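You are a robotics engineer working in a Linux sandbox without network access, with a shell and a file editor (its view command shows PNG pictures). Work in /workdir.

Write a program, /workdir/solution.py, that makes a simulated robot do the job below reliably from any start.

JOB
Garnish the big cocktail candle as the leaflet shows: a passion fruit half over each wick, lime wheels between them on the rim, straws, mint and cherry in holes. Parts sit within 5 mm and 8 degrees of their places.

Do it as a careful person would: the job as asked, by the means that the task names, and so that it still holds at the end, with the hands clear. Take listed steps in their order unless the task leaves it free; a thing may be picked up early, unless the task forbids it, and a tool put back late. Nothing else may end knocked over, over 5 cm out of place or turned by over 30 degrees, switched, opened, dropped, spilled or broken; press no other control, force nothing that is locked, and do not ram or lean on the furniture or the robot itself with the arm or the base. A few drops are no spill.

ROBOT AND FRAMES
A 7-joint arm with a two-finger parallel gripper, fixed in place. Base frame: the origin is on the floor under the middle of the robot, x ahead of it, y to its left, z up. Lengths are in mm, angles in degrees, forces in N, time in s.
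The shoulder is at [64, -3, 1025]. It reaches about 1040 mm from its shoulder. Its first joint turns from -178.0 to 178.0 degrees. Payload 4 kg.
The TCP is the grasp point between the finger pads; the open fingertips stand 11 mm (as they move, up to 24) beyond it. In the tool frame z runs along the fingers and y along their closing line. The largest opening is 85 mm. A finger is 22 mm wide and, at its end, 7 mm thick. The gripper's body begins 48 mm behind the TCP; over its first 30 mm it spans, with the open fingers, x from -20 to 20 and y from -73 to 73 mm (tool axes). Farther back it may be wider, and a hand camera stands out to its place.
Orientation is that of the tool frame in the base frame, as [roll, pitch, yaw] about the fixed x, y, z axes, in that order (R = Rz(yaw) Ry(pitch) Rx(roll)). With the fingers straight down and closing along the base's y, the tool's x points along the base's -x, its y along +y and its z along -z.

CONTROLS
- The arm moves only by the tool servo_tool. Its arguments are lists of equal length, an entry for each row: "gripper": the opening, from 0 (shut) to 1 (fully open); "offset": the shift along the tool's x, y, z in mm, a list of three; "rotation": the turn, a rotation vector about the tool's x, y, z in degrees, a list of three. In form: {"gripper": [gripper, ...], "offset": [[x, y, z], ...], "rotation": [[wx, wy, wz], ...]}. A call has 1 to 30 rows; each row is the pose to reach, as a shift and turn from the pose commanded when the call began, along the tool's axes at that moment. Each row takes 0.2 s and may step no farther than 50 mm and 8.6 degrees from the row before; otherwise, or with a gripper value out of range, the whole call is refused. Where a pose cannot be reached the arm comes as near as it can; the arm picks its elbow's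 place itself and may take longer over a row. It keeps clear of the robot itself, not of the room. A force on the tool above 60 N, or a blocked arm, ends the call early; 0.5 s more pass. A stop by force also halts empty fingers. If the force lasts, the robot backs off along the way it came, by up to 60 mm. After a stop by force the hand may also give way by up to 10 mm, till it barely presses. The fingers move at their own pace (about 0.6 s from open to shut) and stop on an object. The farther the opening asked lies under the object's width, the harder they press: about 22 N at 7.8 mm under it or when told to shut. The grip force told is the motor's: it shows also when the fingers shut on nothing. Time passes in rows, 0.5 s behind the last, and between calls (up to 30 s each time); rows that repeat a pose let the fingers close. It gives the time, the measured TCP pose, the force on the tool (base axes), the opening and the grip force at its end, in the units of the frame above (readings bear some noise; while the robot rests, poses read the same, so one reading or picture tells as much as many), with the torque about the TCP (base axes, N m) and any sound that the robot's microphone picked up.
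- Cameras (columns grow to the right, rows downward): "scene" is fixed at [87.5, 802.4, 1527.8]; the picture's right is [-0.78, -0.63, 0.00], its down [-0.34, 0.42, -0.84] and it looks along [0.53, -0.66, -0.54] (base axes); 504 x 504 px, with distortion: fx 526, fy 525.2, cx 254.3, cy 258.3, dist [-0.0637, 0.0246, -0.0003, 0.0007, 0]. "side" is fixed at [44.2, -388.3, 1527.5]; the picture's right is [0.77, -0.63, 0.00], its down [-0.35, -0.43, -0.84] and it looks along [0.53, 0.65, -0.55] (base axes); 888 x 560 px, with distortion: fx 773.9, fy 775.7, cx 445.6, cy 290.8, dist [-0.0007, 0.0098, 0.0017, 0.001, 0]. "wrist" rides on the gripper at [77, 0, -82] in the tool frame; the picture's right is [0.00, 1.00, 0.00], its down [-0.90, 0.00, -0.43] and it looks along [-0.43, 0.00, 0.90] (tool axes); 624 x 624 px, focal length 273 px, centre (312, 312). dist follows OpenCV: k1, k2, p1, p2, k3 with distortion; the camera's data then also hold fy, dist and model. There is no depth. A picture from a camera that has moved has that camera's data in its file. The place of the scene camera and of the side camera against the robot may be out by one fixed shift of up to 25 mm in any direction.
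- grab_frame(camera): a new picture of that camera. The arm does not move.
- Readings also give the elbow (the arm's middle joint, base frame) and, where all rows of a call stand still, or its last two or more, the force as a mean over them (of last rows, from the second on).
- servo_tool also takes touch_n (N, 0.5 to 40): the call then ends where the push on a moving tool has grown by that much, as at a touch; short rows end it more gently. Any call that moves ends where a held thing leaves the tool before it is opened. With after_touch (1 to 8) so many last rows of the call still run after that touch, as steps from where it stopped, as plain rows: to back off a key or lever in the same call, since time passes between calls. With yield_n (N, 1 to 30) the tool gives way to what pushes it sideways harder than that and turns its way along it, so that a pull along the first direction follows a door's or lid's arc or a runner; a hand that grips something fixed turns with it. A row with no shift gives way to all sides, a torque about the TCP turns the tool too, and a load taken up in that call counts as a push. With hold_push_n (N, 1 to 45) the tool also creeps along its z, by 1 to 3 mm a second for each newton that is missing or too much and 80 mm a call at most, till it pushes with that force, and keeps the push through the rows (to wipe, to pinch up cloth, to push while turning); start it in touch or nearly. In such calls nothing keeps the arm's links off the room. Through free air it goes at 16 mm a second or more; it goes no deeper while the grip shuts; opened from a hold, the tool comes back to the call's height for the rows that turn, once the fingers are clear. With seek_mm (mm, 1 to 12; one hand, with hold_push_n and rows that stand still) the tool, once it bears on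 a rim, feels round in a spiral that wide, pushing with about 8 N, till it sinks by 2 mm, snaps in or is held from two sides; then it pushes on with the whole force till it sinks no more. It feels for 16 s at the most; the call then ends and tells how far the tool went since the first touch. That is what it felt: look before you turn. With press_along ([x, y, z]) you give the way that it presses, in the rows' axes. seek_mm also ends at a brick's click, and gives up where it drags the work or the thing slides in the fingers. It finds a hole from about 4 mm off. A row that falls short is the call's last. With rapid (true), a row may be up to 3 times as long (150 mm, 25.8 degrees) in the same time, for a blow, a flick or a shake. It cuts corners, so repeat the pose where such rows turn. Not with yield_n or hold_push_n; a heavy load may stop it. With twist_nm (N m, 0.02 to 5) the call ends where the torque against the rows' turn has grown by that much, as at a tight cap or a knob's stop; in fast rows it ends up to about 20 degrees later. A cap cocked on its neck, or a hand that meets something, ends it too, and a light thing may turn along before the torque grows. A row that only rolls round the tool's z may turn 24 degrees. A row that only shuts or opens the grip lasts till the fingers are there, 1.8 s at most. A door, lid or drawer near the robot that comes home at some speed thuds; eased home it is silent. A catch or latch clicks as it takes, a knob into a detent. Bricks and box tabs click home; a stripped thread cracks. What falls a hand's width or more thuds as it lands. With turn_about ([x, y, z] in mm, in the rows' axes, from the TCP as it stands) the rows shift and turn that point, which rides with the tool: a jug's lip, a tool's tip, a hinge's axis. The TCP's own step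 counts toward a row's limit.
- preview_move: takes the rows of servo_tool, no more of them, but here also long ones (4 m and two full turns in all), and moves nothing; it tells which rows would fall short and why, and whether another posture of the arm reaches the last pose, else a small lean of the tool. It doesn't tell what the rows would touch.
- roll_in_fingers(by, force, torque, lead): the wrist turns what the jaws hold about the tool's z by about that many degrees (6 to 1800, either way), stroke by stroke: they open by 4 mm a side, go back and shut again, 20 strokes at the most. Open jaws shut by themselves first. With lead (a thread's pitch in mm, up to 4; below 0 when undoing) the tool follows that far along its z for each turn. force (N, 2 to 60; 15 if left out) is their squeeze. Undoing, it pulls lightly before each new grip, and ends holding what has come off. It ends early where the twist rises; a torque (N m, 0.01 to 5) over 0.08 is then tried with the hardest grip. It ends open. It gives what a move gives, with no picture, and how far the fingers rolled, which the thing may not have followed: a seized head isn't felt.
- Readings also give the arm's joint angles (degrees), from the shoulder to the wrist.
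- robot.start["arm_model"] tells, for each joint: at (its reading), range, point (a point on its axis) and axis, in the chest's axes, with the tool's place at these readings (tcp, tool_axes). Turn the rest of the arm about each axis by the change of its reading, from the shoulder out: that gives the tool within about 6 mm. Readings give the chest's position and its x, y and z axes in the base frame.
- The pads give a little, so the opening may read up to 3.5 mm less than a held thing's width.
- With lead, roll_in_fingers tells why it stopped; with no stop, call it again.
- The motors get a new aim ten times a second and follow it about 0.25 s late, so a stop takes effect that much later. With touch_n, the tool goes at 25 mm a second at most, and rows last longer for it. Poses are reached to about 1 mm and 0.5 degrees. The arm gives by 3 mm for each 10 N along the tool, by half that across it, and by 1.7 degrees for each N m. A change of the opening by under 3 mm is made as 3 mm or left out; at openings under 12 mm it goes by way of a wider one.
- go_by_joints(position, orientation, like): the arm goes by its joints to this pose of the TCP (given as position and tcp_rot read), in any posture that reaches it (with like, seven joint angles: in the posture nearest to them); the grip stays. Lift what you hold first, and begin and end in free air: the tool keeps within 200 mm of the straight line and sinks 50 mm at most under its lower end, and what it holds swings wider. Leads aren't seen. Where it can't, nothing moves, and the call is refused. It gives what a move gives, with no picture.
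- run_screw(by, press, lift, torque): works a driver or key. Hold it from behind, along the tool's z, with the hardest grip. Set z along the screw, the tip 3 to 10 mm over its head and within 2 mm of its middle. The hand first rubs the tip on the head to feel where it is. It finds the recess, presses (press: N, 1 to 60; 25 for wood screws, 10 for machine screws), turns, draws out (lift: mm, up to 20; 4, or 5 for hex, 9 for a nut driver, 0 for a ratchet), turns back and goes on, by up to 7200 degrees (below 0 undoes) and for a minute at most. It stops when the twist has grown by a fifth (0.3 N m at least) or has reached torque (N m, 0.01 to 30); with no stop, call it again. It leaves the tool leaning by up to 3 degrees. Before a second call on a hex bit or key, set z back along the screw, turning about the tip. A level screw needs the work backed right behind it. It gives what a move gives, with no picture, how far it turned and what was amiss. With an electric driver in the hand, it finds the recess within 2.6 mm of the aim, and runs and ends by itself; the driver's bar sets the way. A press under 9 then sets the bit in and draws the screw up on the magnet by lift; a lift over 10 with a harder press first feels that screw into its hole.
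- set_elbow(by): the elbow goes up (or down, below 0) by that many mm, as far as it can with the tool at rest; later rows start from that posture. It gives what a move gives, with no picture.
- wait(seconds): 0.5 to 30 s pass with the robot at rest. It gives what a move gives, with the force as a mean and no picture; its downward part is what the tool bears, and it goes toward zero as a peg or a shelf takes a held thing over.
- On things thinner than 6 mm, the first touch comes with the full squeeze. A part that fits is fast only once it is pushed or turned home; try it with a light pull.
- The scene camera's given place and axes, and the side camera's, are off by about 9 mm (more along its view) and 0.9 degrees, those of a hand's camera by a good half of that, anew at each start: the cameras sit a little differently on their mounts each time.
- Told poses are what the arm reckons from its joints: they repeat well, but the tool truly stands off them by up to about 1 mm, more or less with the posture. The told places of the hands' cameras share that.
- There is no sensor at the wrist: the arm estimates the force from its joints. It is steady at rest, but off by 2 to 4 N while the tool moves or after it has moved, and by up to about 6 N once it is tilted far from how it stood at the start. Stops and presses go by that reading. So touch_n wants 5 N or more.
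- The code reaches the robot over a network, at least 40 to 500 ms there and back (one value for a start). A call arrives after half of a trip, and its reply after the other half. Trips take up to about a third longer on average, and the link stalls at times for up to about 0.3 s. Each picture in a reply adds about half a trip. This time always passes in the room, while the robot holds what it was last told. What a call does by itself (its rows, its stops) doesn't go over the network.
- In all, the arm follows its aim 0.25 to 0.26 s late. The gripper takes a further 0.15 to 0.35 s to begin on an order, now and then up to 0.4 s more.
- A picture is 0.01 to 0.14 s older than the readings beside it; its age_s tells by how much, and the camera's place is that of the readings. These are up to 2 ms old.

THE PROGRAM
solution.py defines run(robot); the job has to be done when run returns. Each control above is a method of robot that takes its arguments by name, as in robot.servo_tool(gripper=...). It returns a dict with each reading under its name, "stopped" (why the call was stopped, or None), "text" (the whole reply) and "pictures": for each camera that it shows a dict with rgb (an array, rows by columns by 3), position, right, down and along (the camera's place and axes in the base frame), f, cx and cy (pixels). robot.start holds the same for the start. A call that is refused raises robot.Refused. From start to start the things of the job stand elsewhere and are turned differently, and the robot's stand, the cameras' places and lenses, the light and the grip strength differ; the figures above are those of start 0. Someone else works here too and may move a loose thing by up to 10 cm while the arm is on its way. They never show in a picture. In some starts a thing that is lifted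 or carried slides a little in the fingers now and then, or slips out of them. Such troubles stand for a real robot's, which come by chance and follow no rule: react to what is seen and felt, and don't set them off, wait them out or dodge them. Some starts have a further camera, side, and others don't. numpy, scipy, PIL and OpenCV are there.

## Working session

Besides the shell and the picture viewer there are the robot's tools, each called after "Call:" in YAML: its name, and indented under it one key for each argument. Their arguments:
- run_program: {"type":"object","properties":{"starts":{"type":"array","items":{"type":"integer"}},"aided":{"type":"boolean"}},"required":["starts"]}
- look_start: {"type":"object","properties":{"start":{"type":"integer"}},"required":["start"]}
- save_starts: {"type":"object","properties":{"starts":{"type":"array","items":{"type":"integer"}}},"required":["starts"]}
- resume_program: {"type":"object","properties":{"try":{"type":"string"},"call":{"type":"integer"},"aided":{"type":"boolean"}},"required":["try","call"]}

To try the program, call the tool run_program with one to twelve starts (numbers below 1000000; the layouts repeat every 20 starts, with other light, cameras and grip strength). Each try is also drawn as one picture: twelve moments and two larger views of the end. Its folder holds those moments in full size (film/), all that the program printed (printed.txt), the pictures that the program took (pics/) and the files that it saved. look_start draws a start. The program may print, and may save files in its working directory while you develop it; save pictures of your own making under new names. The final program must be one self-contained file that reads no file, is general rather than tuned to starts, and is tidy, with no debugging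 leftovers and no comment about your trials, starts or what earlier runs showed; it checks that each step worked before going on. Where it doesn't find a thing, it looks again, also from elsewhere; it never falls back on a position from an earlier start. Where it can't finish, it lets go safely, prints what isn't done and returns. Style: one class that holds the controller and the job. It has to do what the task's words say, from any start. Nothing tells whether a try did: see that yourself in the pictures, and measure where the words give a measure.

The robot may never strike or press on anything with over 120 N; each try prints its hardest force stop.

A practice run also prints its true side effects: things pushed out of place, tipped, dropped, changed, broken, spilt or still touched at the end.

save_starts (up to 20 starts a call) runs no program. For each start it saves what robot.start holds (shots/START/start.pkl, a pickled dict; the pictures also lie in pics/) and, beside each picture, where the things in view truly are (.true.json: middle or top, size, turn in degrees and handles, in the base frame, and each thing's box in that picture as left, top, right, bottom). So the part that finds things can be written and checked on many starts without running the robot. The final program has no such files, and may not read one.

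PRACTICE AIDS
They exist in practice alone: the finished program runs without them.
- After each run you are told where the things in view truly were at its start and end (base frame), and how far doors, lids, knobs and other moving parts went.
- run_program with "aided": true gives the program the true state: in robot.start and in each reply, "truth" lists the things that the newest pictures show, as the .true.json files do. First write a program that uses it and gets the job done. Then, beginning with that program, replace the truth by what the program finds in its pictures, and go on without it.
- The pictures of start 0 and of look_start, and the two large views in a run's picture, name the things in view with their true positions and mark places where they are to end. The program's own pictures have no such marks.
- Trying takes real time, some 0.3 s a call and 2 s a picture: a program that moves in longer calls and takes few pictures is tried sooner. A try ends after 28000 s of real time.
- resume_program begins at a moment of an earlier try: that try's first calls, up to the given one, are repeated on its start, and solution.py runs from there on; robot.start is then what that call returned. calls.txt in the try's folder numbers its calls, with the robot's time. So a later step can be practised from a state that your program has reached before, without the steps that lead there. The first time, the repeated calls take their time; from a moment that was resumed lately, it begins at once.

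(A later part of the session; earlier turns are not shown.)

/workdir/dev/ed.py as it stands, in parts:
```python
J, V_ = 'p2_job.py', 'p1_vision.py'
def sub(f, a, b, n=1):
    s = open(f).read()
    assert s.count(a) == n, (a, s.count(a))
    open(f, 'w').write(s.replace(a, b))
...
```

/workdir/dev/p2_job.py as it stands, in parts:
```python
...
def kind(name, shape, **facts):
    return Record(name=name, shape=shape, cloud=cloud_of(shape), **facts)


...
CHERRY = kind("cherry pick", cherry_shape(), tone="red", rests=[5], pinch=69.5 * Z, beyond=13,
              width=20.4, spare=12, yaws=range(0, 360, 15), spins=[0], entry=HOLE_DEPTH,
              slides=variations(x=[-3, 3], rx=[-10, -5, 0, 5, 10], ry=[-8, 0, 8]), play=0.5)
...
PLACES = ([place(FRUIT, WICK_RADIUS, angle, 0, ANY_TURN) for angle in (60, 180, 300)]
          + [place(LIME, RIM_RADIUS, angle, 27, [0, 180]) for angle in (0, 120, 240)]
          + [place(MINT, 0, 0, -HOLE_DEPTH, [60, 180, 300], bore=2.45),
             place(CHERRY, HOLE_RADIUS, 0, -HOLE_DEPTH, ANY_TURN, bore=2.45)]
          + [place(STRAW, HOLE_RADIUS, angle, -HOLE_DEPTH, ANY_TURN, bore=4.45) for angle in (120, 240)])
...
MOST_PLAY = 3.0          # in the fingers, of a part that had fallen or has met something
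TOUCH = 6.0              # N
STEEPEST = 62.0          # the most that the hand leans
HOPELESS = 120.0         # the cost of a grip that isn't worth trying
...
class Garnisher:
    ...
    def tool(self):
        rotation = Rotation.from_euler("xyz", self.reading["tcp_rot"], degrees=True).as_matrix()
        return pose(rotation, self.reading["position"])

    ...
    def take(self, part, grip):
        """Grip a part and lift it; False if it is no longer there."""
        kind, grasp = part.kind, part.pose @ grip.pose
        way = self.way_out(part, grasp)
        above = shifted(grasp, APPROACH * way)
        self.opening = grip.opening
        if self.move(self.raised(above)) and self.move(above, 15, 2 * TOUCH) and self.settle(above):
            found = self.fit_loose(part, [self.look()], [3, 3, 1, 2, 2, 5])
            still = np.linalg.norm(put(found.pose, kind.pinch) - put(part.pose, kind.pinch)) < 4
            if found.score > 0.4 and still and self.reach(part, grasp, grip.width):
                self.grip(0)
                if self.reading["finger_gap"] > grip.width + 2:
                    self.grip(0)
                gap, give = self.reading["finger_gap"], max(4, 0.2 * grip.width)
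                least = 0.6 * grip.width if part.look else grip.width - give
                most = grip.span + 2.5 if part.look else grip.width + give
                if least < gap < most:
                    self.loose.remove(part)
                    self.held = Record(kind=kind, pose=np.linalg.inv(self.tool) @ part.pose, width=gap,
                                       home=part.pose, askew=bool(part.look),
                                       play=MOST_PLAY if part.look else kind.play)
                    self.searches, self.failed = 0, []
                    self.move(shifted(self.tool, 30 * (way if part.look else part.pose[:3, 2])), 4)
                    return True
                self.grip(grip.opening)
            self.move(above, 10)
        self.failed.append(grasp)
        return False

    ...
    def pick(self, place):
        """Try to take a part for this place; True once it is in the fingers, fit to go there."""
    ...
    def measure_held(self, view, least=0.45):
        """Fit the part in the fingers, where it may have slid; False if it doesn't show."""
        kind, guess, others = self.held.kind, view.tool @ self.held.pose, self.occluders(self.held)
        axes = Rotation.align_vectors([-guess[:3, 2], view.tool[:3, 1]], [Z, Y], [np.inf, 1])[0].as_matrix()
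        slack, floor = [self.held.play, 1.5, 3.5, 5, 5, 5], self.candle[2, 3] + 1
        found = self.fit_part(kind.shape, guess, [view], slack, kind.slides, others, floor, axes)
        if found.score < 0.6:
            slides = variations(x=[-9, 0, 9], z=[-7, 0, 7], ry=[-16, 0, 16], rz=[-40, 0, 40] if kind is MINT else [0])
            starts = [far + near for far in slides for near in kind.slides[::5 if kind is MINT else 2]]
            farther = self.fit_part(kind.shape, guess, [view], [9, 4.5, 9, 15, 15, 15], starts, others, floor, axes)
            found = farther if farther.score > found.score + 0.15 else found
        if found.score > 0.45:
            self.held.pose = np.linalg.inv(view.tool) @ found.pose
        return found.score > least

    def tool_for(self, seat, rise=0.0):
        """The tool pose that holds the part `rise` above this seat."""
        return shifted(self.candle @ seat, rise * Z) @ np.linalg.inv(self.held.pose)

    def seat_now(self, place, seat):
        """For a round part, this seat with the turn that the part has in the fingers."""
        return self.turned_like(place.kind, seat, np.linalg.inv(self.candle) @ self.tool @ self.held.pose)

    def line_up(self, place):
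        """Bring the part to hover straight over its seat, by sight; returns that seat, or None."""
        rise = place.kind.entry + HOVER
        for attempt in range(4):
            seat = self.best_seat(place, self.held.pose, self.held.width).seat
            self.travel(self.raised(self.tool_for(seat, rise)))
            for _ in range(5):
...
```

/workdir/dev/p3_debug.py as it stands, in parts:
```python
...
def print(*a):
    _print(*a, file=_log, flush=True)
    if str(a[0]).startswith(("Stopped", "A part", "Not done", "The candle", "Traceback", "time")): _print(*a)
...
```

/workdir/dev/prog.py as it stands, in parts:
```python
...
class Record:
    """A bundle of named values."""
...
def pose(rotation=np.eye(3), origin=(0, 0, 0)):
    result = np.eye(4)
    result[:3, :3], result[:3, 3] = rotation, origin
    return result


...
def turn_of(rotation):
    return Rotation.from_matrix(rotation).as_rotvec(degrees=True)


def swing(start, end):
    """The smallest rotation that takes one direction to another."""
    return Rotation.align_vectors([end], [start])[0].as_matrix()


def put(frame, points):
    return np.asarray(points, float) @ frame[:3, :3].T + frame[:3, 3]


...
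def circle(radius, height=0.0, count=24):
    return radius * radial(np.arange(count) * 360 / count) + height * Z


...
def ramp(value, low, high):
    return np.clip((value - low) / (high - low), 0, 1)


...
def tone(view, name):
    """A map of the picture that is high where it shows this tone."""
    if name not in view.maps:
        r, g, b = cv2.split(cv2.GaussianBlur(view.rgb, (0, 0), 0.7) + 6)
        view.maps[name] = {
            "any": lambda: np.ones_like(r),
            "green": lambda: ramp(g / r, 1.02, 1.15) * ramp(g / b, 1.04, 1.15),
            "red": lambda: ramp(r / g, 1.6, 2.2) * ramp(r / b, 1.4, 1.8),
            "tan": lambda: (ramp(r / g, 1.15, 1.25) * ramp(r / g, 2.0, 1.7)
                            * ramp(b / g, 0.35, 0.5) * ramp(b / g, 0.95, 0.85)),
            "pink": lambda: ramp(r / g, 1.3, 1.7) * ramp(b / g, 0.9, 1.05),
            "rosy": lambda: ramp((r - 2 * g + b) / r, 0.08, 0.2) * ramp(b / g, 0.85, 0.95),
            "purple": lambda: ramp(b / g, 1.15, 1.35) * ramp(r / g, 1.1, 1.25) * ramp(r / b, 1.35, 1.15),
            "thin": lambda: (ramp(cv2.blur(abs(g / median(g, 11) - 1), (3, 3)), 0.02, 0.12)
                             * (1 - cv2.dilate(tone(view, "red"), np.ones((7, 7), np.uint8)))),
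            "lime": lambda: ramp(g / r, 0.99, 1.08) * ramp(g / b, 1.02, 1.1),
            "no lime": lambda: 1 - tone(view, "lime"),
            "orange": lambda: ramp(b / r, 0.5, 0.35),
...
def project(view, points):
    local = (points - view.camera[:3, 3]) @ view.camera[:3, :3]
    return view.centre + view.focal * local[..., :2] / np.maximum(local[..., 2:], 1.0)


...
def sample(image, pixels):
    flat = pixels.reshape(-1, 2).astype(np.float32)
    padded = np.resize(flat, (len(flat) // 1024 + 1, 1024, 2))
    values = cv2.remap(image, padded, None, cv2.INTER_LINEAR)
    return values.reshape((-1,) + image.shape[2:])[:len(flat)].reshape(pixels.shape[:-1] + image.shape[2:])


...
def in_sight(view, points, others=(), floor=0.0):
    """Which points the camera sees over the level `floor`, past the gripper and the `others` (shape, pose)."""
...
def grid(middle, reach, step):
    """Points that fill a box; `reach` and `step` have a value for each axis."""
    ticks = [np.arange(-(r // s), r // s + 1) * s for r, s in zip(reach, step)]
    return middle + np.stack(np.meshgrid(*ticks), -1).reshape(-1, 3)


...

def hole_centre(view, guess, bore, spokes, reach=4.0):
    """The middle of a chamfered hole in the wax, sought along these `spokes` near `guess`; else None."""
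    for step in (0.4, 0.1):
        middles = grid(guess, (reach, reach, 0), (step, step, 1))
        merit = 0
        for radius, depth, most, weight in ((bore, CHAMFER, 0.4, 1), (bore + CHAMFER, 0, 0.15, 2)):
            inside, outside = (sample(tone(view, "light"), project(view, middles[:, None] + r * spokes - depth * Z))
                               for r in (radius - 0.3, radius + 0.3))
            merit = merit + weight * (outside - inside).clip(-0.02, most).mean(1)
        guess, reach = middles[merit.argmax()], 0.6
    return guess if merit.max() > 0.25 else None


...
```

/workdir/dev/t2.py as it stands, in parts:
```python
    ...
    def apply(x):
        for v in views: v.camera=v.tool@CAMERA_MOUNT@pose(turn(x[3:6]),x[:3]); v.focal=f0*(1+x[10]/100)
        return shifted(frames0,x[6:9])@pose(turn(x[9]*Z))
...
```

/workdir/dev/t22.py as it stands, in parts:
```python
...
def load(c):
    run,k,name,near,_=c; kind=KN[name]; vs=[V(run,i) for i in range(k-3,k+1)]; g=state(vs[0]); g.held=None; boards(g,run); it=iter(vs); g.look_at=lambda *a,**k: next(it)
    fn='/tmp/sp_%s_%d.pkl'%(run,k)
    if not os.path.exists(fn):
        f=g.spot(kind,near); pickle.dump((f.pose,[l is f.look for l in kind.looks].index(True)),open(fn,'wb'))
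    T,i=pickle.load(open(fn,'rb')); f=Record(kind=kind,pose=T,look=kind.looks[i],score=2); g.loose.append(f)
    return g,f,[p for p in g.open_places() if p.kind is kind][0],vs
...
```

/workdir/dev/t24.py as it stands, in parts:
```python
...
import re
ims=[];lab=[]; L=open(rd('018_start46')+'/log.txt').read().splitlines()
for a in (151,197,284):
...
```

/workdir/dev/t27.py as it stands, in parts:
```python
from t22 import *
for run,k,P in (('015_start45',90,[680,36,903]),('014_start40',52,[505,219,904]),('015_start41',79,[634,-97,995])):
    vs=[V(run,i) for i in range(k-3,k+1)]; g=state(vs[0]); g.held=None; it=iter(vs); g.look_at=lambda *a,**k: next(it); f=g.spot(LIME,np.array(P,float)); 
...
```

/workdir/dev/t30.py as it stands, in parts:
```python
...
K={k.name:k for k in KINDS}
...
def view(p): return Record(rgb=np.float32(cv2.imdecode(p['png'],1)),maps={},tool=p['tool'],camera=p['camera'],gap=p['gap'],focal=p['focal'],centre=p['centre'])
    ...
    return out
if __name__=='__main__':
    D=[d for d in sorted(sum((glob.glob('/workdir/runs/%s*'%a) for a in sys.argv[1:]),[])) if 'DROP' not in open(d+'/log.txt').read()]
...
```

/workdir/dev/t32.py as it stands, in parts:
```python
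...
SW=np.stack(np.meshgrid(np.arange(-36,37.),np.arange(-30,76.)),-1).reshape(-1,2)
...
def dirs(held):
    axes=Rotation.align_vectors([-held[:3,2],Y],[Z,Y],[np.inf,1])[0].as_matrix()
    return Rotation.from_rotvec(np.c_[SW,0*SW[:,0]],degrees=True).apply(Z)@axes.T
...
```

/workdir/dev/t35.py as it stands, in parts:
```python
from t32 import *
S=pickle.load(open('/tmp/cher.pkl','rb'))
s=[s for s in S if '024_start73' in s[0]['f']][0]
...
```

View /workdir/dev/a.png

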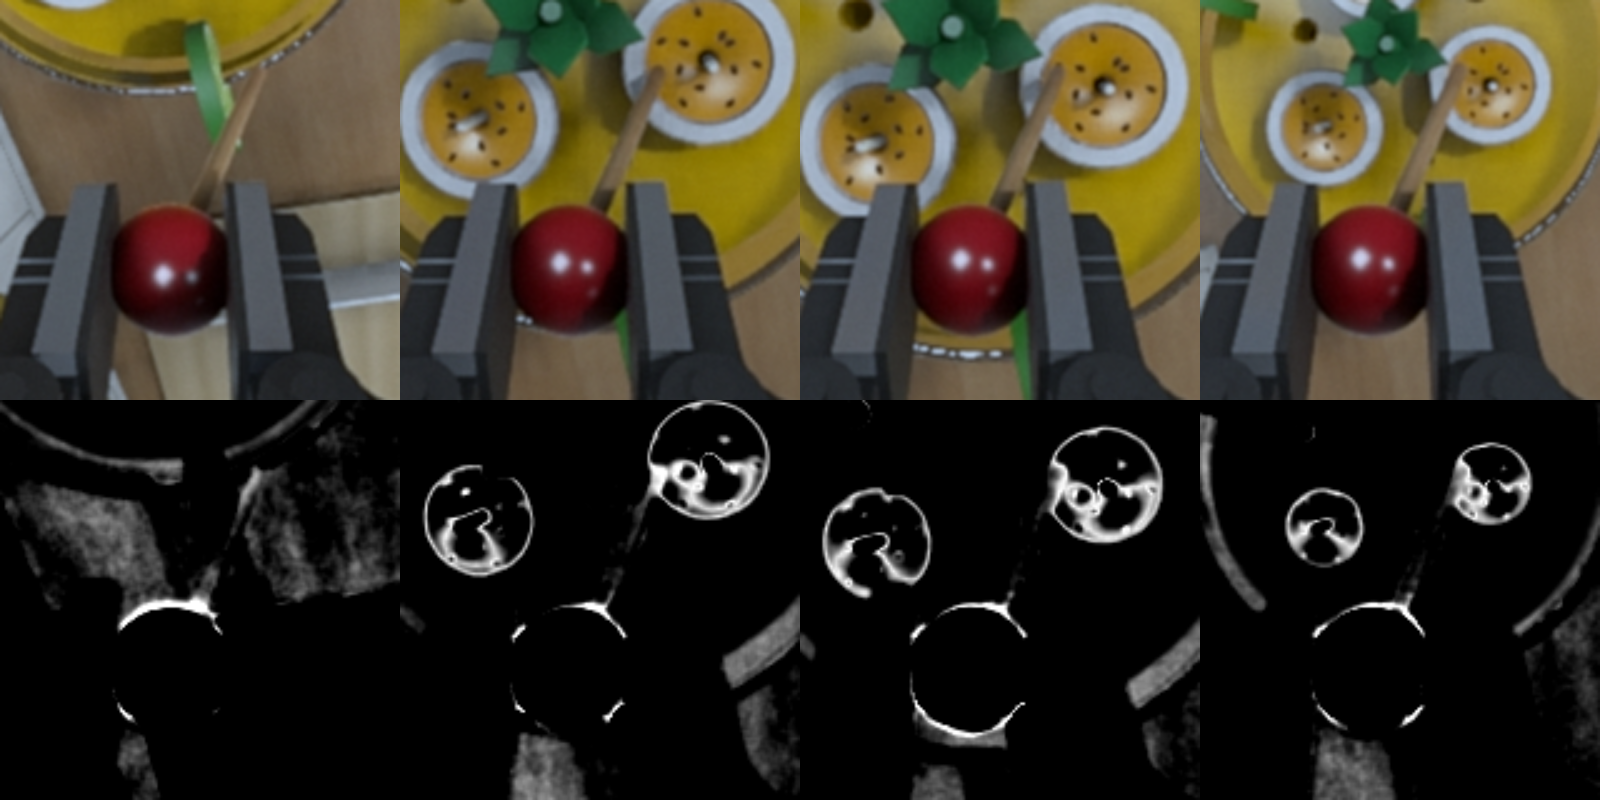

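```bash
cd /workdir/dev; cat prog.py | head -20; cat mk.sh; cat ed.py; python - <<'E'
from ed import *
sub(V_,'''            "tan": lambda: (ramp(r / g, 1.15, 1.25) * ramp(r / g, 2.0, 1.7)
                            * ramp(b / g, 0.35, 0.5) * ramp(b / g, 0.95, 0.85)),''','''            "tan": lambda: (ramp((r - g) / (abs(r - b) + 1), 0.24, 0.36) * ramp(r / g, 2.0, 1.7)
                            * ramp(b / g, 0.35, 0.5) * ramp(b / g, 0.95, 0.85)),''')
E
python t32.py 0
```

```text
"""Garnish the big cocktail candle in the leaflet's order.

Everything is measured with the hand camera: 3D models of the candle and the parts are found by
colour and then fitted to the picture's edges, on the bench, in the fingers and once in place.
The functions hold the geometry and the picture work; `Garnisher` holds the controller and the job.
Lengths are in mm and angles in degrees; a pose is a 4 x 4 matrix in the base frame.
"""
import itertools
from contextlib import suppress
from functools import partial

import cv2
import numpy as np
from scipy.ndimage import gaussian_filter1d
from scipy.optimize import least_squares
from scipy.spatial.transform import Rotation

X, Y, Z = np.eye(3)


cd /workdir/dev; cat p1_vision.py p2_job.py > prog.py
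case "$1" in final) cp prog.py ../solution.py;; drop) cat prog.py p3_debug.py p4_drop.py > ../solution.py;; *) cat prog.py p3_debug.py > ../solution.py;; esac; python -c "import prog"
J, V_ = 'p2_job.py', 'p1_vision.py'
def sub(f, a, b, n=1):
    s = open(f).read()
    assert s.count(a) == n, (a, s.count(a))
    open(f, 'w').write(s.replace(a, b))
def between(f, a, b, new):
    s = open(f).read(); assert s.count(a) == 1, (a, s.count(a)); i = s.index(a); j = s.index(b, i)
    open(f, 'w').write(s[:i] + new + s[j:])
009_10/v061 truth   0, -2 |   0,  0 (27)   0,  0 (25)   4, -5 ( 0)   1,  0 (27)
009_7/v054 truth   0, -1 |   0,  0 (23)  -1, -1 (22)   4,  0 ( 6)
009_8/v054 truth  -4,  2 |  -2,  3 (27)  -2,  3 (26)  -3, -2 (19)  -2,  2 (20)
010_12/v083 truth   0,  1 |   0,  3 (26)   1,  1 (20)   1,  1 (23)   1,  2 (24)
010_13/v074 truth   1,  2 |  -1,  0 (21)  -1,  1 (21)  -1,  0 (25)  -1, -2 (22)
010_14/v067 truth   0, -1 |   0, -2 (20)   0,  0 (25)   0,  0 (25)   2,  0 (10)
010_15/v068 truth   0, -2 |   1,  0 (18)   1,  0 (24)   1, -4 (21)   0, -1 ( 3)
010_16/v068 truth   2,  3 |   1,  0 (20)   1,  1 (29)   1,  0 (22)   2, -1 (10)
010_17/v081 truth   0,  1 |   0,  0 (28)   0,  0 (29)   0,  1 (29)   1, -4 ( 9)
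010_5/v074 truth   0,  0 |   0,  0 (24)   0,  0 (20)   0,  0 (17)   1, -2 ( 6)
010_9/v068 truth  -1,  3 |   0,  1 (23)   1,  0 (21)   0,  1 (23)   0, -4 ( 2)
011_18/v070 truth   1, -1 |   0,  1 (21)   0, -1 (21)   1, -1 (20)   0, -2 (17)
011_19/v078 truth   0, -1 |   1,  0 (21)   1,  0 (25)   0,  0 (23)   0,  0 (22)
011_20/v083 truth   3,  0 |   3, -1 (22)   3,  0 (25)   4,  0 (25)   3, -3 ( 6)
011_21/v069 truth   2,  0 |   0, -1 (17)   1,  0 (21)   1,  0 (20)  -1, -3 ( 2)
011_22/v069 truth   1, -2 |   1,  1 (23)   1,  0 (25)   0, -1 (22)   1, -4 ( 7)
011_23/v070 truth   0, -2 |   1,  0 (13)   0, -2 (16)   0, -2 (13)   1, -1 (13)
011_24/v070 truth   0, -1 |   0,  0 (27)   0, -2 (21)   0, -3 (21)   0,  0 (12)
011_26/v069 truth -13,  1 | -13, -1 (27) -13, -1 (29) -13, -2 (27) -12, -4 ( 4)
011_27/v069 truth   0, -2 |   0,  1 (24)   1,  0 (26)  -1,  2 (22)   0, -3 ( 2)
011_28/v071 truth   1,  1 |   1,  0 (15)   1,  0 (20)   1,  0 (18)   1, -1 ( 9)
011_29/v069 truth   0,  2 |   1,  4 (26)   1,  0 (21)   1,  0 (17)   1,  3 (20)
011_30/v077 truth   0,  0 |   0,  2 (29)   0,  0 (29)   0, -1 (26)   1, -3 (11)
014_40/v174 truth   2,-13 |  -2, -2 ( 0)  -2, -2 ( 0) -33, 15 ( 0)   1, -3 ( 0)
014_43/v155 truth  -1, -7 |   0,  0 ( 0) -36, 13 ( 2)   0,  0 ( 0)   0,  0 ( 0)
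015_41/v247 truth   1, 10 |   2,  1 (47)   2,  1 (48)   2, -1 (45)   2,  3 (18)
015_45/v210 truth   0,  1 |   0,  0 ( 0)   0,  0 ( 0)   0,  0 ( 0)   0,  0 ( 0)
015_52/v114 truth   1,  3 |   0,  2 (73)   1, -1 (71)   1, -1 (70)   0,  0 (71)
018_44/v160 truth   0, 12 |   0,  5 (32)   1,  4 (40)   1, -1 (32)   2,  0 (21)
018_46/v160 truth   0,  2 |   1,  3 (38)   1,  0 (39)   0, -1 (33)  36,  1 ( 4)
018_46/v199 truth   0, -1 |   0,  0 (41)   0, -4 (36)   1, -3 (23)  36, -2 ( 3)
018_46/v237 truth   0,  1 |   1,  3 (41)   1, -1 (37)   2,  3 (35)   2,  0 (25)
018_46/v276 truth   0, -2 |   1,  1 (45)   2,  1 (41)   2, -2 (38)   4,  0 ( 6)
018_49/v422 truth   1,  1 |   1,  1 (46)   1,  1 (44)   1, -2 (43)   1, -1 (22)
019_50/v165 truth   0,  3 |   1,  2 (14)   1, -1 (23)   1, -1 (20)   1, -1 (20)
019_51/v129 truth   1,  2 |   0, -3 (40)   1, -2 (45)   0, -2 (32)  -4, -2 ( 0)
019_55/v164 truth   0,  0 |   0,  1 ( 1)   1,  3 ( 1)   0,  0 ( 0)   1, -2 ( 1)
019_56/v168 truth   0,  3 |   0,  3 (41)   0, -2 (35)  -1, -1 (28)  -5, -3 ( 3)
020_57/v069 truth   2, -3 |   2, -1 (20)   2, -1 (10)   2, -1 (12)   2, -1 (15)
020_58/v069 truth   9,  2 |   9,  2 (28)   8,  2 (24)   7, -1 (23)   9,  1 ( 6)
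020_59/v069 truth   1, -2 |   0,  0 (20)   0, -2 (22)   0, -2 (21)   3, -2 ( 2)
020_60/v073 truth   1, -1 |   1, -1 (14)   1, -2 (20)   1, -1 (14)   1,  1 (14)
020_61/v070 truth   1, -1 |   0,  0 (28)   0,  0 (28)  -1, -1 (24)   2,  0 (13)
020_62/v069 truth   1,  1 |   0,  1 (27)   1,  1 (27)   1,  1 (22)   0, -2 ( 8)
020_63/v073 truth   8,  0 |   8,  1 (25)   9,  0 (22)   8, -4 (20)   8, -1 (12)
020_64/v069 truth   1, -2 |   0, -1 (25)   0, -1 (23)   0, -3 (20)   1,  0 ( 3)
020_65/v070 truth   0,  0 |   0,  0 (25)   0,  1 (26)   0, -1 (23)   0, -3 (19)
020_66/v076 truth   1,  0 |   1,  0 (27)   1,  2 (31)   1, -3 (24)   1, -1 ( 8)
020_67/v068 truth  -1, -1 |  -1,  0 (11)   0, -1 (20)  -1,  0 (20)   1, -3 ( 0)
020_68/v070 truth   1, -1 |   0, -1 (17)   0, -1 (25)   0, -3 (20)   0, -1 ( 9)
022_207/v070 truth   1, -1 |   1,  0 (17)   1,  1 (22)   1,  1 (22)   1, -1 (22)
022_215/v076 truth   1,  0 |   0,  0 (11)   0,  0 (20)   1,  0 (18)   1,  0 (13)
024_215/v076 truth   1,  0 |   0,  0 (14)   0,  0 (21)   0, -3 (17)   0, -3 (13)
024_318/v069 truth   1, -2 |   1,  0 (24)   2,  0 (29)   1,  0 (30)   3, -5 (10)
024_324/v077 truth  -1, -1 |  -1,  0 (25)   0, -2 (20)  -1, -1 (22)  -2, -3 ( 5)
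024_69/v073 truth   1, -2 |   0,  0 (27)   0,  0 (23)   0,  2 (24)   0,  2 (12)
024_70/v069 truth   1,  0 |   0,  0 (24)   0,  0 (24)   0,  0 (22)   0,  1 (11)
024_71/v068 truth   1,  0 |   1,  1 (23)   1, -2 (20)   0, -1 (17)   1, -1 ( 7)
024_72/v069 truth   1, -1 |  -1,  1 (23)   0,  1 (27)  -1,  1 (27)  -1, -3 ( 7)
024_73/v077 truth -15,  3 |  -4,-28 (-7)  32,-14 (-4)  33,-19 (-3)  -7,-28 (-7)
```

```bash
cd /workdir/dev; cat p1_vision.py p2_job.py > prog.py; python t32.py 0
```

```text
009_10/v061 truth   0, -2 |   0,  1 (28)   0,  0 (25)   4, -5 (-1)   1,  0 (27)
009_7/v054 truth   0, -1 |   0,  0 (25)   1, -3 (20)   4,  2 ( 5)
009_8/v054 truth  -4,  2 |  -2,  3 (28)  -2,  2 (26)  -3, -2 (18)  -2,  2 (27)
010_12/v083 truth   0,  1 |   0,  3 (27)   1,  1 (23)   1,  1 (25)   1,  1 (23)
010_13/v074 truth   1,  2 |   0,  1 (28)   0,  1 (28)   0,  1 (27)   0, -2 (23)
010_14/v067 truth   0, -1 |   0,  0 (27)   0,  0 (23)   1,  0 (25)   2,  0 (10)
010_15/v068 truth   0, -2 |   1,  0 (28)   1,  0 (23)   1, -4 (21)   0, -1 ( 3)
010_16/v068 truth   2,  3 |   1,  2 (31)   1,  1 (29)   2,  1 (23)   1, -1 (10)
010_17/v081 truth   0,  1 |   0,  0 (28)   0,  0 (29)   0,  1 (30)   0, -4 ( 9)
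010_5/v074 truth   0,  0 |  -1,  1 (28)   0,  0 (23)   0, -2 (23)   0, -2 ( 6)
010_9/v068 truth  -1,  3 |   0,  3 (29)   1,  1 (29)   1,  1 (29)   2, -2 ( 3)
011_18/v070 truth   1, -1 |   0,  1 (23)   0, -1 (22)   1, -3 (20)   0, -2 (17)
011_19/v078 truth   0, -1 |   1, -1 (24)   1,  0 (29)   0,  0 (25)   0, -2 (22)
011_20/v083 truth   3,  0 |   3,  0 (27)   4,  0 (28)   4,  0 (27)   3, -3 ( 7)
011_21/v069 truth   2,  0 |   0, -1 (22)   1,  0 (19)   0, -1 (19)  -1, -3 ( 2)
011_22/v069 truth   1, -2 |   1,  1 (28)   0, -1 (28)   0, -1 (24)   1, -4 ( 6)
011_23/v070 truth   0, -2 |   1,  0 (22)   1, -2 (17)   1, -2 (16)   1, -2 (20)
011_24/v070 truth   0, -1 |   0,  0 (27)   0, -2 (21)   0, -3 (20)   1,  0 (12)
011_26/v069 truth -13,  1 | -13, -1 (29) -13, -1 (29) -13, -2 (26) -12, -4 ( 4)
011_27/v069 truth   0, -2 |   1,  1 (27)  -1,  2 (25)   0, -3 (21) -33, 38 ( 9)
011_28/v071 truth   1,  1 |   1,  0 (25)   1,  0 (23)   1,  0 (24)   1, -1 ( 9)
011_29/v069 truth   0,  2 |   1,  1 (31)   1,  0 (30)   1,  0 (30)   1,  3 (30)
011_30/v077 truth   0,  0 |   0,  2 (31)   0,  0 (29)   0, -1 (26)   1, -3 (11)
014_40/v174 truth   2,-13 |   2, -7 ( 2) -36, 21 ( 4) -36, 14 ( 5) -36, 17 ( 6)
014_43/v155 truth  -1, -7 | -16, 21 ( 4) -36, 12 ( 5) -36, 12 ( 4)   0,  0 ( 0)
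015_41/v247 truth   1, 10 |   2,  1 (48)   2,  1 (48)   2, -1 (45)   2,  3 (18)
015_45/v210 truth   0,  1 |   0,  0 ( 0) -36, 23 ( 4) -36, 22 ( 4) -36, 18 ( 5)
015_52/v114 truth   1,  3 |   0,  2 (73)   1, -1 (71)   1, -1 (70)   0,  0 (71)
018_44/v160 truth   0, 12 |   0,  5 (47)   1,  4 (42)   1, -1 (32)   2,  0 (21)
018_46/v160 truth   0,  2 |   1,  3 (43)   1,  0 (41)   0, -2 (36)  36,  1 ( 4)
018_46/v199 truth   0, -1 |   1,  0 (44)   0, -4 (36)   1, -3 (23)  36, -2 ( 7)
018_46/v237 truth   0,  1 |   1,  3 (44)   1, -1 (37)   2,  1 (34)   2, -1 (26)
018_46/v276 truth   0, -2 |   1,  1 (46)   2,  1 (40)   2, -2 (37)  36, -1 ( 3)
018_49/v422 truth   1,  1 |   1,  1 (46)   1, -1 (44)   1, -2 (43)   1, -1 (22)
019_50/v165 truth   0,  3 |   1,  2 (30)   1, -1 (27)   1, -1 (25)   1, -3 (24)
019_51/v129 truth   1,  2 |   0, -2 (44)   1, -2 (46)   0, -2 (32)  -3,  0 (10)
019_55/v164 truth   0,  0 |   1, -2 ( 8)   1,  3 ( 4)   0,  0 ( 2) -33, 47 ( 2)
019_56/v168 truth   0,  3 |   0,  3 (43)   1, -1 (36)  -1, -1 (29)  -5, -1 ( 2)
020_57/v069 truth   2, -3 |   1,  0 (24)   1, -1 (19)   1, -1 (22)   1, -1 (17)
020_58/v069 truth   9,  2 |   9,  2 (28)   8,  0 (24)   8,  0 (22)   5,  0 ( 7)
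020_59/v069 truth   1, -2 |   1,  0 (23)   0, -2 (24)   0, -2 (23)   3, -2 ( 0)
020_60/v073 truth   1, -1 |   1, -1 (29)   1, -2 (28)   1, -1 (28)   2,  2 (15)
020_61/v070 truth   1, -1 |   0,  0 (29)   0,  0 (27)  -1, -1 (25)   2,  0 (13)
020_62/v069 truth   1,  1 |   0,  1 (28)   1,  1 (27)   1,  1 (24)   0, -2 ( 8)
020_63/v073 truth   8,  0 |   9, -1 (29)   9,  0 (22)   8, -4 (20)   9,  1 (13)
020_64/v069 truth   1, -2 |   0, -1 (27)   0, -1 (22)   0, -3 (20)   1,  0 ( 1)
020_65/v070 truth   0,  0 |   0,  1 (26)   0,  1 (26)   0, -1 (23)   0, -3 (18)
020_66/v076 truth   1,  0 |   1,  1 (32)   1,  0 (31)   1, -3 (24)   1, -1 ( 8)
020_67/v068 truth  -1, -1 |  -1,  0 (27)   0, -1 (22)   0, -1 (22)   1, -3 (-1)
020_68/v070 truth   1, -1 |  -1,  1 (26)   0, -1 (25)   0, -3 (20)   0, -1 ( 8)
022_207/v070 truth   1, -1 |   1,  1 (22)   0,  0 (22)   0,  0 (23)   1, -1 (21)
022_215/v076 truth   1,  0 |   0,  0 (28)   0,  0 (20)  -1,  0 (17)   0, -5 (15)
024_215/v076 truth   1,  0 |   0,  0 (28)   0,  0 (22)   0, -3 (16)   0, -4 (15)
024_318/v069 truth   1, -2 |   1,  0 (31)   2,  0 (30)   1,  0 (32)   1, -5 (11)
024_324/v077 truth  -1, -1 |  -1,  0 (26)   0, -2 (20)  -1,  0 (22) -27, 40 ( 9)
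024_69/v073 truth   1, -2 |   0,  1 (28)   0,  0 (26)   0,  2 (25)   0,  0 (12)
024_70/v069 truth   1,  0 |   0,  0 (26)   0, -1 (23)   0,  0 (21)   0,  1 (11)
024_71/v068 truth   1,  0 |   1,  1 (24)   1, -2 (21)   0, -1 (15) -25, 44 ( 9)
024_72/v069 truth   1, -1 |  -1,  1 (28)   0,  2 (28)  -1,  1 (27)  -1, -3 ( 8)
024_73/v077 truth -15,  3 | -18,  0 (30) -16,  1 (33) -18,  1 (32) -17,  2 (34)
```

```bash
cd /workdir/dev; python - <<'E'
from ed import *
sub(V_,'''def hole_centre(view''','''def stick_votes(view, ball, directions, floor):
    """For each direction, how well the view shows a cherry's pick that runs that way from its ball."""
    points, eye = ball + directions[:, None] * np.linspace(10.2, 69.5, 50)[:, None], view.camera[:3, 3]
    pixels = project(view, points)
    steps = np.gradient(pixels, axis=1)
    lengths = np.linalg.norm(steps, axis=2) + 1e-9
    widths = 1.6 * view.focal / np.linalg.norm(points - eye, axis=2) + 1.5
    aside = steps[..., ::-1] * [1, -1] * (widths / lengths)[..., None]
    left, middle, right = (sample(view.rgb, pixels + side * aside) for side in (-1, 0, 1))
    contrast = np.minimum(np.linalg.norm(left - middle, axis=2), np.linalg.norm(right - middle, axis=2))
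    shown = ramp(contrast, 4, 16) * sample(tone(view, "tan"), pixels)
    seen = in_sight(view, points.reshape(-1, 3), floor=floor).reshape(lengths.shape)
    seen &= np.linalg.norm(pixels - project(view, ball), axis=2) > 11 * view.focal / np.linalg.norm(ball - eye)
    return np.sum((shown - 0.35) * seen * lengths, axis=1)


def hole_centre(view''')
sub(J,'''        if found.score > 0.45:
            self.held.pose = np.linalg.inv(view.tool) @ found.pose
        return found.score > least
''','''        if found.score > 0.45:
            self.held.pose = np.linalg.inv(view.tool) @ found.pose
        if kind is CHERRY:
            self.follow_stick(view, floor)
        return found.score > least

    def follow_stick(self, view, floor):
        """The cherry swings easily in the fingers: turn it to where this view and the earlier ones show its pick."""
        held, ball = self.held, put(self.held.pose, CHERRY.pinch)
        axes = Rotation.align_vectors([held.first_axis, Y], [-Z, Y], [np.inf, 1])[0]
        directions = (axes * Rotation.from_rotvec(SWINGS, degrees=True)).apply(Z)
        held.votes = (np.maximum(held.votes - held.votes.max(), -DOUBT)
                      + stick_votes(view, put(view.tool, ball), directions @ view.tool[:3, :3].T, floor))
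        near = np.linalg.norm(SWINGS - SWINGS[held.votes.argmax()], axis=1) < 3
        direction = np.exp(held.votes[near] - held.votes.max()) @ directions[near]
        rotation = swing(-held.pose[:3, 2], direction)
        held.pose = pose(rotation, ball - rotation @ ball) @ held.pose
''')
sub(J,'''                    self.held = Record(kind=kind, pose=np.linalg.inv(self.tool) @ part.pose, width=gap,
                                       home=part.pose, askew=bool(part.look),
                                       play=MOST_PLAY if part.look else kind.play)
''','''                    frame = np.linalg.inv(self.tool) @ part.pose
                    self.held = Record(kind=kind, pose=frame, width=gap, home=part.pose, askew=bool(part.look),
                                       play=MOST_PLAY if part.look else kind.play, first_axis=frame[:3, 2],
                                       votes=-np.sum((SWINGS / [8, 4, 1]) ** 2, axis=1))
''')
sub(J,'''TOUCH = 6.0              # N
''','''SWINGS = grid(0, (36, 66, 0), (1, 1, 1))   # the turns that the cherry may make in the fingers
DOUBT = 15.0             # so many votes of a new picture outweigh all earlier ones
TOUCH = 6.0              # N
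''')
E
cat p1_vision.py p2_job.py > prog.py
cat > t36.py <<'E'
from t30 import *
import time
def work(s):
    g=Garnisher.__new__(Garnisher); frame=s[0]['held'][1]
    g.held=Record(kind=CHERRY,pose=frame,play=0.5,first_axis=frame[:3,2],votes=-np.sum((SWINGS/[8,4,1])**2,axis=1))
    o=[]; t0=time.time()
    axes=Rotation.align_vectors([-frame[:3,2],Y],[Z,Y],[np.inf,1])[0].as_matrix()
    def sw(f): return turn_of(swing(Z,-f[:3,2]@axes))[:2]
    for k,p in enumerate(s[:5]):
        v=view(p); g.candle=p['candle']; g.reading={'tcp_rot':Rotation.from_matrix(p['tool'][:3,:3]).as_euler('xyz',degrees=True),'position':p['tool'][:3,3]}
        g.loose=[Record(kind=K[n],pose=f) for n,f in p['loose']]; g.seated=[Record(place=PLACES[i],pose=f) for i,f in p['seated']]
        ok=g.measure_held(v)
        old=sw(s[k+1]['held'][1]) if k+1<len(s) else (99,99)
        tip=(g.held.pose[:3,3]-frame[:3,3])@axes
        o.append('%5.1f,%5.1f[%3d,%3d]%s'%(*sw(g.held.pose),*np.round(old),' ' if ok else '!'))
    return '%-13s n%2d '%(s[0]['f'][14:-4].replace('start',''),len(s))+' '.join(o)+' %.1fs'%((time.time()-t0)/len(o))
if __name__=='__main__':
    print('\n'.join(Pool(2).map(work,pickle.load(open('/tmp/cher.pkl','rb')))))
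E
python t36.py
```

```text
009_10/v061   n 9  -0.8,  1.0[ -1,  1]   -1.0,  1.5[ -1, -1]   -1.0,  1.0[  4, -2]   -0.9,  0.1[ -1, -2]   -1.0,  0.2[ -1, -2]  1.5s
009_7/v054    n 3  -1.0,  1.5[ -1, -1]   -0.2, -0.8[ -1, -1]   -0.4, -1.4[ 99, 99]  1.3s
009_8/v054    n 7  -1.4,  2.5[ -1,  0]   -1.6,  2.4[ -2, -1]   -2.0,  1.7[ -2, -1]   -2.0,  2.6[ -1, -2]   -2.0,  2.7[ -1,  2]  1.4s
010_12/v083   n 5   1.0,  3.0[  2, -3]    1.0,  1.9[  1,  1]    1.0,  1.8[  1,  1]    1.1,  2.0[  2,  1]    1.0,  1.6[ 99, 99]  1.4s
010_13/v074   n 5  -0.8,  0.9[  0, -1]    0.0,  1.0[  0,  1]    0.0,  0.7[  0,  1]    0.0,  0.3[  0,  1]    0.0,  0.2[ 99, 99]  1.4s
010_14/v067   n 4  -0.8, -0.2[ -1, -2]   -0.6, -0.3[ -1, -1]   -0.0, -0.0[ -1, -2]   -0.0, -0.1[ 99, 99]  1.4s
010_15/v068   n 4   0.4, -0.1[  0, -1]    0.4, -0.1[  1,  0]    0.5, -0.1[  1, -1]    0.0, -0.4[ 99, 99]  1.3s
010_16/v068   n 4   2.0,  1.0[  2,  1]    2.0,  1.2[  2,  1]    2.0,  0.8[  2,  1]    2.0,  0.6[ 99, 99]  1.4s
010_17/v081   n 4  -0.1,  1.1[  0, -1]   -0.0,  1.3[  0,  0]   -0.0,  1.2[  0,  1]   -0.0,  1.2[ 99, 99]  1.6s
010_5/v074    n 4  -0.9,  0.5[ -1, -1]   -1.0,  0.8[ -1,  0]   -1.0,  0.3[ -1,  0]   -1.0,  0.1[ 99, 99]  1.4s
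010_9/v068    n 4   0.2,  2.0[  0,  0]    0.7,  2.3[  1,  1]    0.9,  2.4[  1,  1]    0.9,  2.2[ 99, 99]  1.4s
011_18/v070   n 8   0.6,  0.6[  1, -1]    0.2, -0.0[  1, -1]    0.0, -0.3[  0, -2]    0.0, -0.5[  0, -2]    0.0, -0.2[  1, -1]  1.4s
011_19/v078   n16   1.5, -0.3[  2, -3]    2.0, -0.0[  2, -2]    2.0, -0.1[  2, -2]    2.0, -0.3[  2, -1]    2.0, -0.1[  2, -4]  1.4s
011_20/v083   n 4   3.7,  0.8[  4, -1]    4.0,  0.8[  4,  0]    4.0,  0.7[  4,  1]    4.0,  0.6[ 99, 99]  1.4s
011_21/v069   n 4  -0.1,  0.4[  0,  0]    0.1, -0.2[  0, -1]    0.1, -0.1[  0,  0]    0.0, -0.2[ 99, 99]  1.3s
011_22/v069   n 4   1.6, -0.1[  1,  0]    1.3, -0.1[  2,  0]    1.0, -0.2[  1, -1]    1.0, -0.2[ 99, 99]  1.4s
011_23/v070   n 9   0.9,  0.2[  0,  0]    1.0, -0.1[  0, -2]    1.0, -0.3[  0, -3]    1.0, -0.4[  0, -5]    1.0,  0.1[  1, -3]  1.3s
011_24/v070   n 4  -0.1,  0.1[  0, -2]   -0.1, -0.4[ -1, -2]   -0.8, -2.0[ -1, -3]   -0.6, -1.5[ 99, 99]  1.3s
011_26/v069   n 4 -12.6,  0.7[-12, -1]  -12.8,  0.3[-12, -1]  -13.0,  0.1[-12,  0]  -13.0,  0.1[ 99, 99]  1.3s
011_27/v069   n 4   0.6,  0.6[  1, -1]    0.0,  0.5[  0, -1]    0.0,  0.2[  0, -2]  -32.5, 38.3[ 99, 99]  1.3s
011_28/v071   n 4   1.4,  0.1[  1, -1]    1.0, -0.1[  1, -1]    1.0, -0.2[  1, -1]    1.0, -0.3[ 99, 99]  1.3s
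011_29/v069   n 5   1.6,  2.4[  1,  2]    1.1,  0.5[  2,  0]    1.0,  0.8[  2,  0]    1.0,  0.8[  2,  1]    1.0,  0.5[ 99, 99]  1.4s
011_30/v077   n 4   0.3,  1.9[  0, -1]    0.1,  1.5[  0, -1]    0.3,  1.0[  0, -1]    0.9,  1.7[ 99, 99]  1.4s
014_40/v174   n 5   0.6, -8.2[  0, -1]    0.8, -8.3[  0, -7]    0.9, -8.5[  0, -8]    1.0, -8.7[  1, -8]  -35.9, 32.7[ 99, 99]  1.4s
014_43/v155   n 4   0.0, -0.0[  0,  0]   -0.0,  0.0[  0,  0]  -35.9, 14.0[  0,  0]  -35.8, 13.7[ 99, 99]  2.2s
015_41/v247   n 4  -0.0,  2.3[  0,  0]    0.0,  2.5[  1,  0]    0.0,  2.2[  1,  2]    0.0,  2.7[ 99, 99]  2.9s
015_45/v210   n24  -0.0, -0.0[  0,  0]    0.0, -0.0[  0, -1]  -35.8, 23.7[  1, -1]  -36.0, 19.0[  1, -1]  -35.9, 19.0[  1, -1]  1.3s
015_52/v114   n29   0.0,  1.9[  1,  0]    0.0,  1.6[  0,  3]    0.0,  1.2[  0,  5]    0.0,  0.3[  0,  6]    0.0, -0.2[  0,  7]  1.3s
018_44/v160   n 4   0.0,  3.2[  0,  3]    0.0,  3.0[  1,  3]    0.7,  3.0[  0,  4]    1.0,  3.2[ 99, 99]  5.8s
018_46/v160   n25   0.8,  2.0[  1,  1]    1.0,  5.0[  1,  1]    1.0,  5.4[  1,  3]   35.9,  2.5[  1,  3]!   1.0,  4.7[  0,  3]! 4.9s
018_46/v199   n24   1.6, -0.4[  1, -1]    2.0, -0.3[  2, -1]    2.0, -0.1[  3,  0]   35.9, -3.3[  3,  0]!   2.0, -0.0[  2, -1]! 3.8s
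018_46/v237   n25   0.7,  2.9[  0,  2]    1.0,  3.1[  0,  3]    1.3,  3.0[  0,  3]    2.0,  2.0[  0,  3]    1.5,  2.5[  1,  3]  4.8s
018_46/v276   n31   1.3,  1.1[  1,  0]    2.0,  1.4[  1,  0]    2.0,  0.2[  1,  1]   35.1, -1.9[  1,  1]!   2.0, -0.0[  1,  1]! 4.8s
018_49/v422   n 4   0.8,  0.1[  1, -1]    1.3, -0.3[  1, -1]    1.1, -0.8[  1, -1]    1.0, -0.8[ 99, 99]  1.2s
019_50/v165   n 5   0.2,  1.2[  0,  0]    0.2,  0.8[  0, -1]    0.5, -0.7[  0,  1]    0.8, -1.1[  0,  1]    0.8, -1.0[ 99, 99]  1.4s
019_51/v129   n 4   1.0, -1.7[  1, -1]    1.0, -1.9[  2, -1]    1.0, -1.8[  2, -2]   -2.0,-15.1[ 99, 99]  4.6s
019_55/v164   n 4   0.9, -0.6[  0,  1]    1.0, -0.5[  0,  0]    1.0, -0.5[  0,  1]    1.0, -0.6[ 99, 99]  1.4s
019_56/v168   n 4   1.0,  2.7[  1,  2]    1.0,  0.9[  0,  3]    1.0, -0.5[  0,  4]   -3.0,-12.8[ 99, 99]  1.4s
020_57/v069   n 5   1.0, -0.8[  1,  0]    1.0, -1.0[  1, -2]    1.0, -1.0[  1, -2]    1.0, -0.9[  1, -2]    1.0, -1.0[ 99, 99]  1.4s
020_58/v069   n 4   7.9,  2.0[  8,  1]    7.9,  2.0[  8,  1]    7.9,  1.7[  8,  1]    8.1,  1.6[ 99, 99]  1.4s
020_59/v069   n 4  -0.1, -1.3[ -1, -1]   -0.5, -0.6[ -1, -1]   -0.9, -0.4[ -1, -1]   -0.6, -1.0[ 99, 99]! 2.4s
020_60/v073   n 4   0.7,  0.1[  0, -2]    0.0, -0.7[  0, -2]    0.0, -1.0[  0, -1]    0.0,  0.2[ 99, 99]  1.4s
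020_61/v070   n 4  -0.4,  0.5[  0, -1]   -0.1,  0.6[ -1, -1]   -0.2, -0.1[ -1, -1]   -0.0,  0.1[ 99, 99]  1.4s
020_62/v069   n 4   0.6,  1.0[  1, -1]    1.0,  1.0[  1,  0]    1.0,  0.7[  1,  0]    1.0,  0.5[ 99, 99]  1.4s
020_63/v073   n 4   7.6, -0.5[  7, -2]    8.6,  0.5[  7, -2]    8.0, -3.7[  7, -2]    8.0,  0.8[ 99, 99]  1.5s
020_64/v069   n 4  -0.5, -0.4[ -1, -1]   -0.1, -1.4[ -1,  0]   -0.1, -1.7[ -1,  0]   -0.0, -1.6[ 99, 99]  1.4s
020_65/v070   n 8  -0.1,  0.9[  0,  0]    0.0,  0.9[  0, -1]    0.0,  0.7[  0, -2]    0.0,  0.5[  0, -3]    0.0,  0.8[  1, -1]  1.4s
020_66/v076   n 4   0.7,  1.3[  1,  0]    1.0,  1.2[  0,  0]    1.0,  0.3[  0,  0]    1.0, -0.6[ 99, 99]  1.5s
020_67/v068   n 4  -0.5,  0.5[ -1, -1]   -0.1, -0.1[ -1, -1]   -0.0, -0.7[ -1, -1]   -0.0, -0.9[ 99, 99]  1.3s
020_68/v070   n 4  -0.4,  0.3[  0, -1]   -0.0,  0.2[  0, -1]   -0.0, -0.4[ -1, -1]   -0.0, -0.7[ 99, 99]  1.4s
022_207/v070  n 5  -0.0,  0.7[  0, -1]   -0.8, -0.0[  0,  1]   -1.0,  0.2[ -1,  0]   -1.0, -0.0[ -1,  0]  -35.0, 40.1[ 99, 99]  1.3s
022_215/v076  n 8   0.7,  0.2[  0,  0]    0.0,  0.0[  1,  0]    0.0, -0.1[  0, -2]    0.0, -0.3[  1, -3]    0.0, -0.2[  1, -2]  1.4s
024_215/v076  n24   1.2,  0.5[  1,  0]    1.0,  0.3[  1,  0]    1.0, -0.0[  1, -3]    1.0, -0.2[  1, -3]    1.0, -0.3[  1, -3]  1.4s
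024_318/v069  n 4   0.4,  1.4[  0,  0]    1.0,  1.3[  0,  0]    1.0,  1.1[  0,  0]    1.0,  0.8[ 99, 99]  1.4s
024_324/v077  n 4   0.3,  0.7[  0, -1]    1.0, -0.3[  1, -1]    0.9, -0.9[  0, -1]  -26.1, 40.9[ 99, 99]  1.5s
024_69/v073   n 4   0.2,  1.4[  0, -1]    0.0,  1.3[  0,  0]    0.0,  1.4[  0,  1]    0.0,  1.6[ 99, 99]  1.5s
024_70/v069   n 4   0.9,  0.8[  1, -1]    1.0,  0.4[  1, -1]    1.0,  0.0[  1,  0]    1.0,  0.2[ 99, 99]  1.3s
024_71/v068   n 4   2.2,  0.1[  2, -1]    2.0, -0.6[  2, -2]    2.0, -0.7[  2, -1]    2.0, -0.8[ 99, 99]  1.3s
024_72/v069   n 4  -0.7,  1.3[ -1,  0]   -0.9,  1.5[  0,  1]   -0.9,  1.3[ -1,  1]   -0.9,  1.2[ 99, 99]  1.2s
024_73/v077   n 7 -18.0,  2.0[ -7,-22]  -18.0,  2.7[ -7,-27]  -18.0,  1.9[ -6,-28]  -18.0,  2.8[ -6,-28]  -18.0,  3.2[ -6,-28]  2.0s
```

```bash
cd /workdir/dev; cat > t37.py <<'E'
from t32 import *
S=pickle.load(open('/tmp/cher.pkl','rb'))
tiles=[]
for tag,k,sw in (('011_start27',3,(-33,38)),('024_start324',3,(-27,40)),('022_start207',4,(-35,40)),('014_start43',2,(-36,12)),('015_start45',2,(-36,22)),('019_start51',3,(-2,-15)),('019_start56',3,(-3,-13)),('018_start46',3,(36,1))):
    s=[s for s in S if tag in s[0]['f']][0]; p=s[k]; v=view(p); held=s[0]['held'][1]; ball=put(held,CHERRY.pinch)
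    d=dirs(held)[np.abs(SW-sw).sum(1).argmin()]
    px=project(v,put(v.tool,ball+d*np.linspace(10,69.5,8)[:,None]))
    im=v.rgb.clip(0,255).astype(np.uint8)[220:460,192:432,::-1]; im=cv2.resize(im,(400,400),interpolation=cv2.INTER_CUBIC)
    for u in (px-[192,220]+.5)*400/240: cv2.circle(im,tuple(int(a) for a in u),2,(255,255,0),-1)
    cv2.putText(im,tag,(3,14),0,0.5,(255,0,0),2); tiles.append(im)
cv2.imwrite('a.png',np.vstack([np.hstack(tiles[i:i+4]) for i in range(0,len(tiles),4)]))
E
python t37.py
```

```text
(no output)
```

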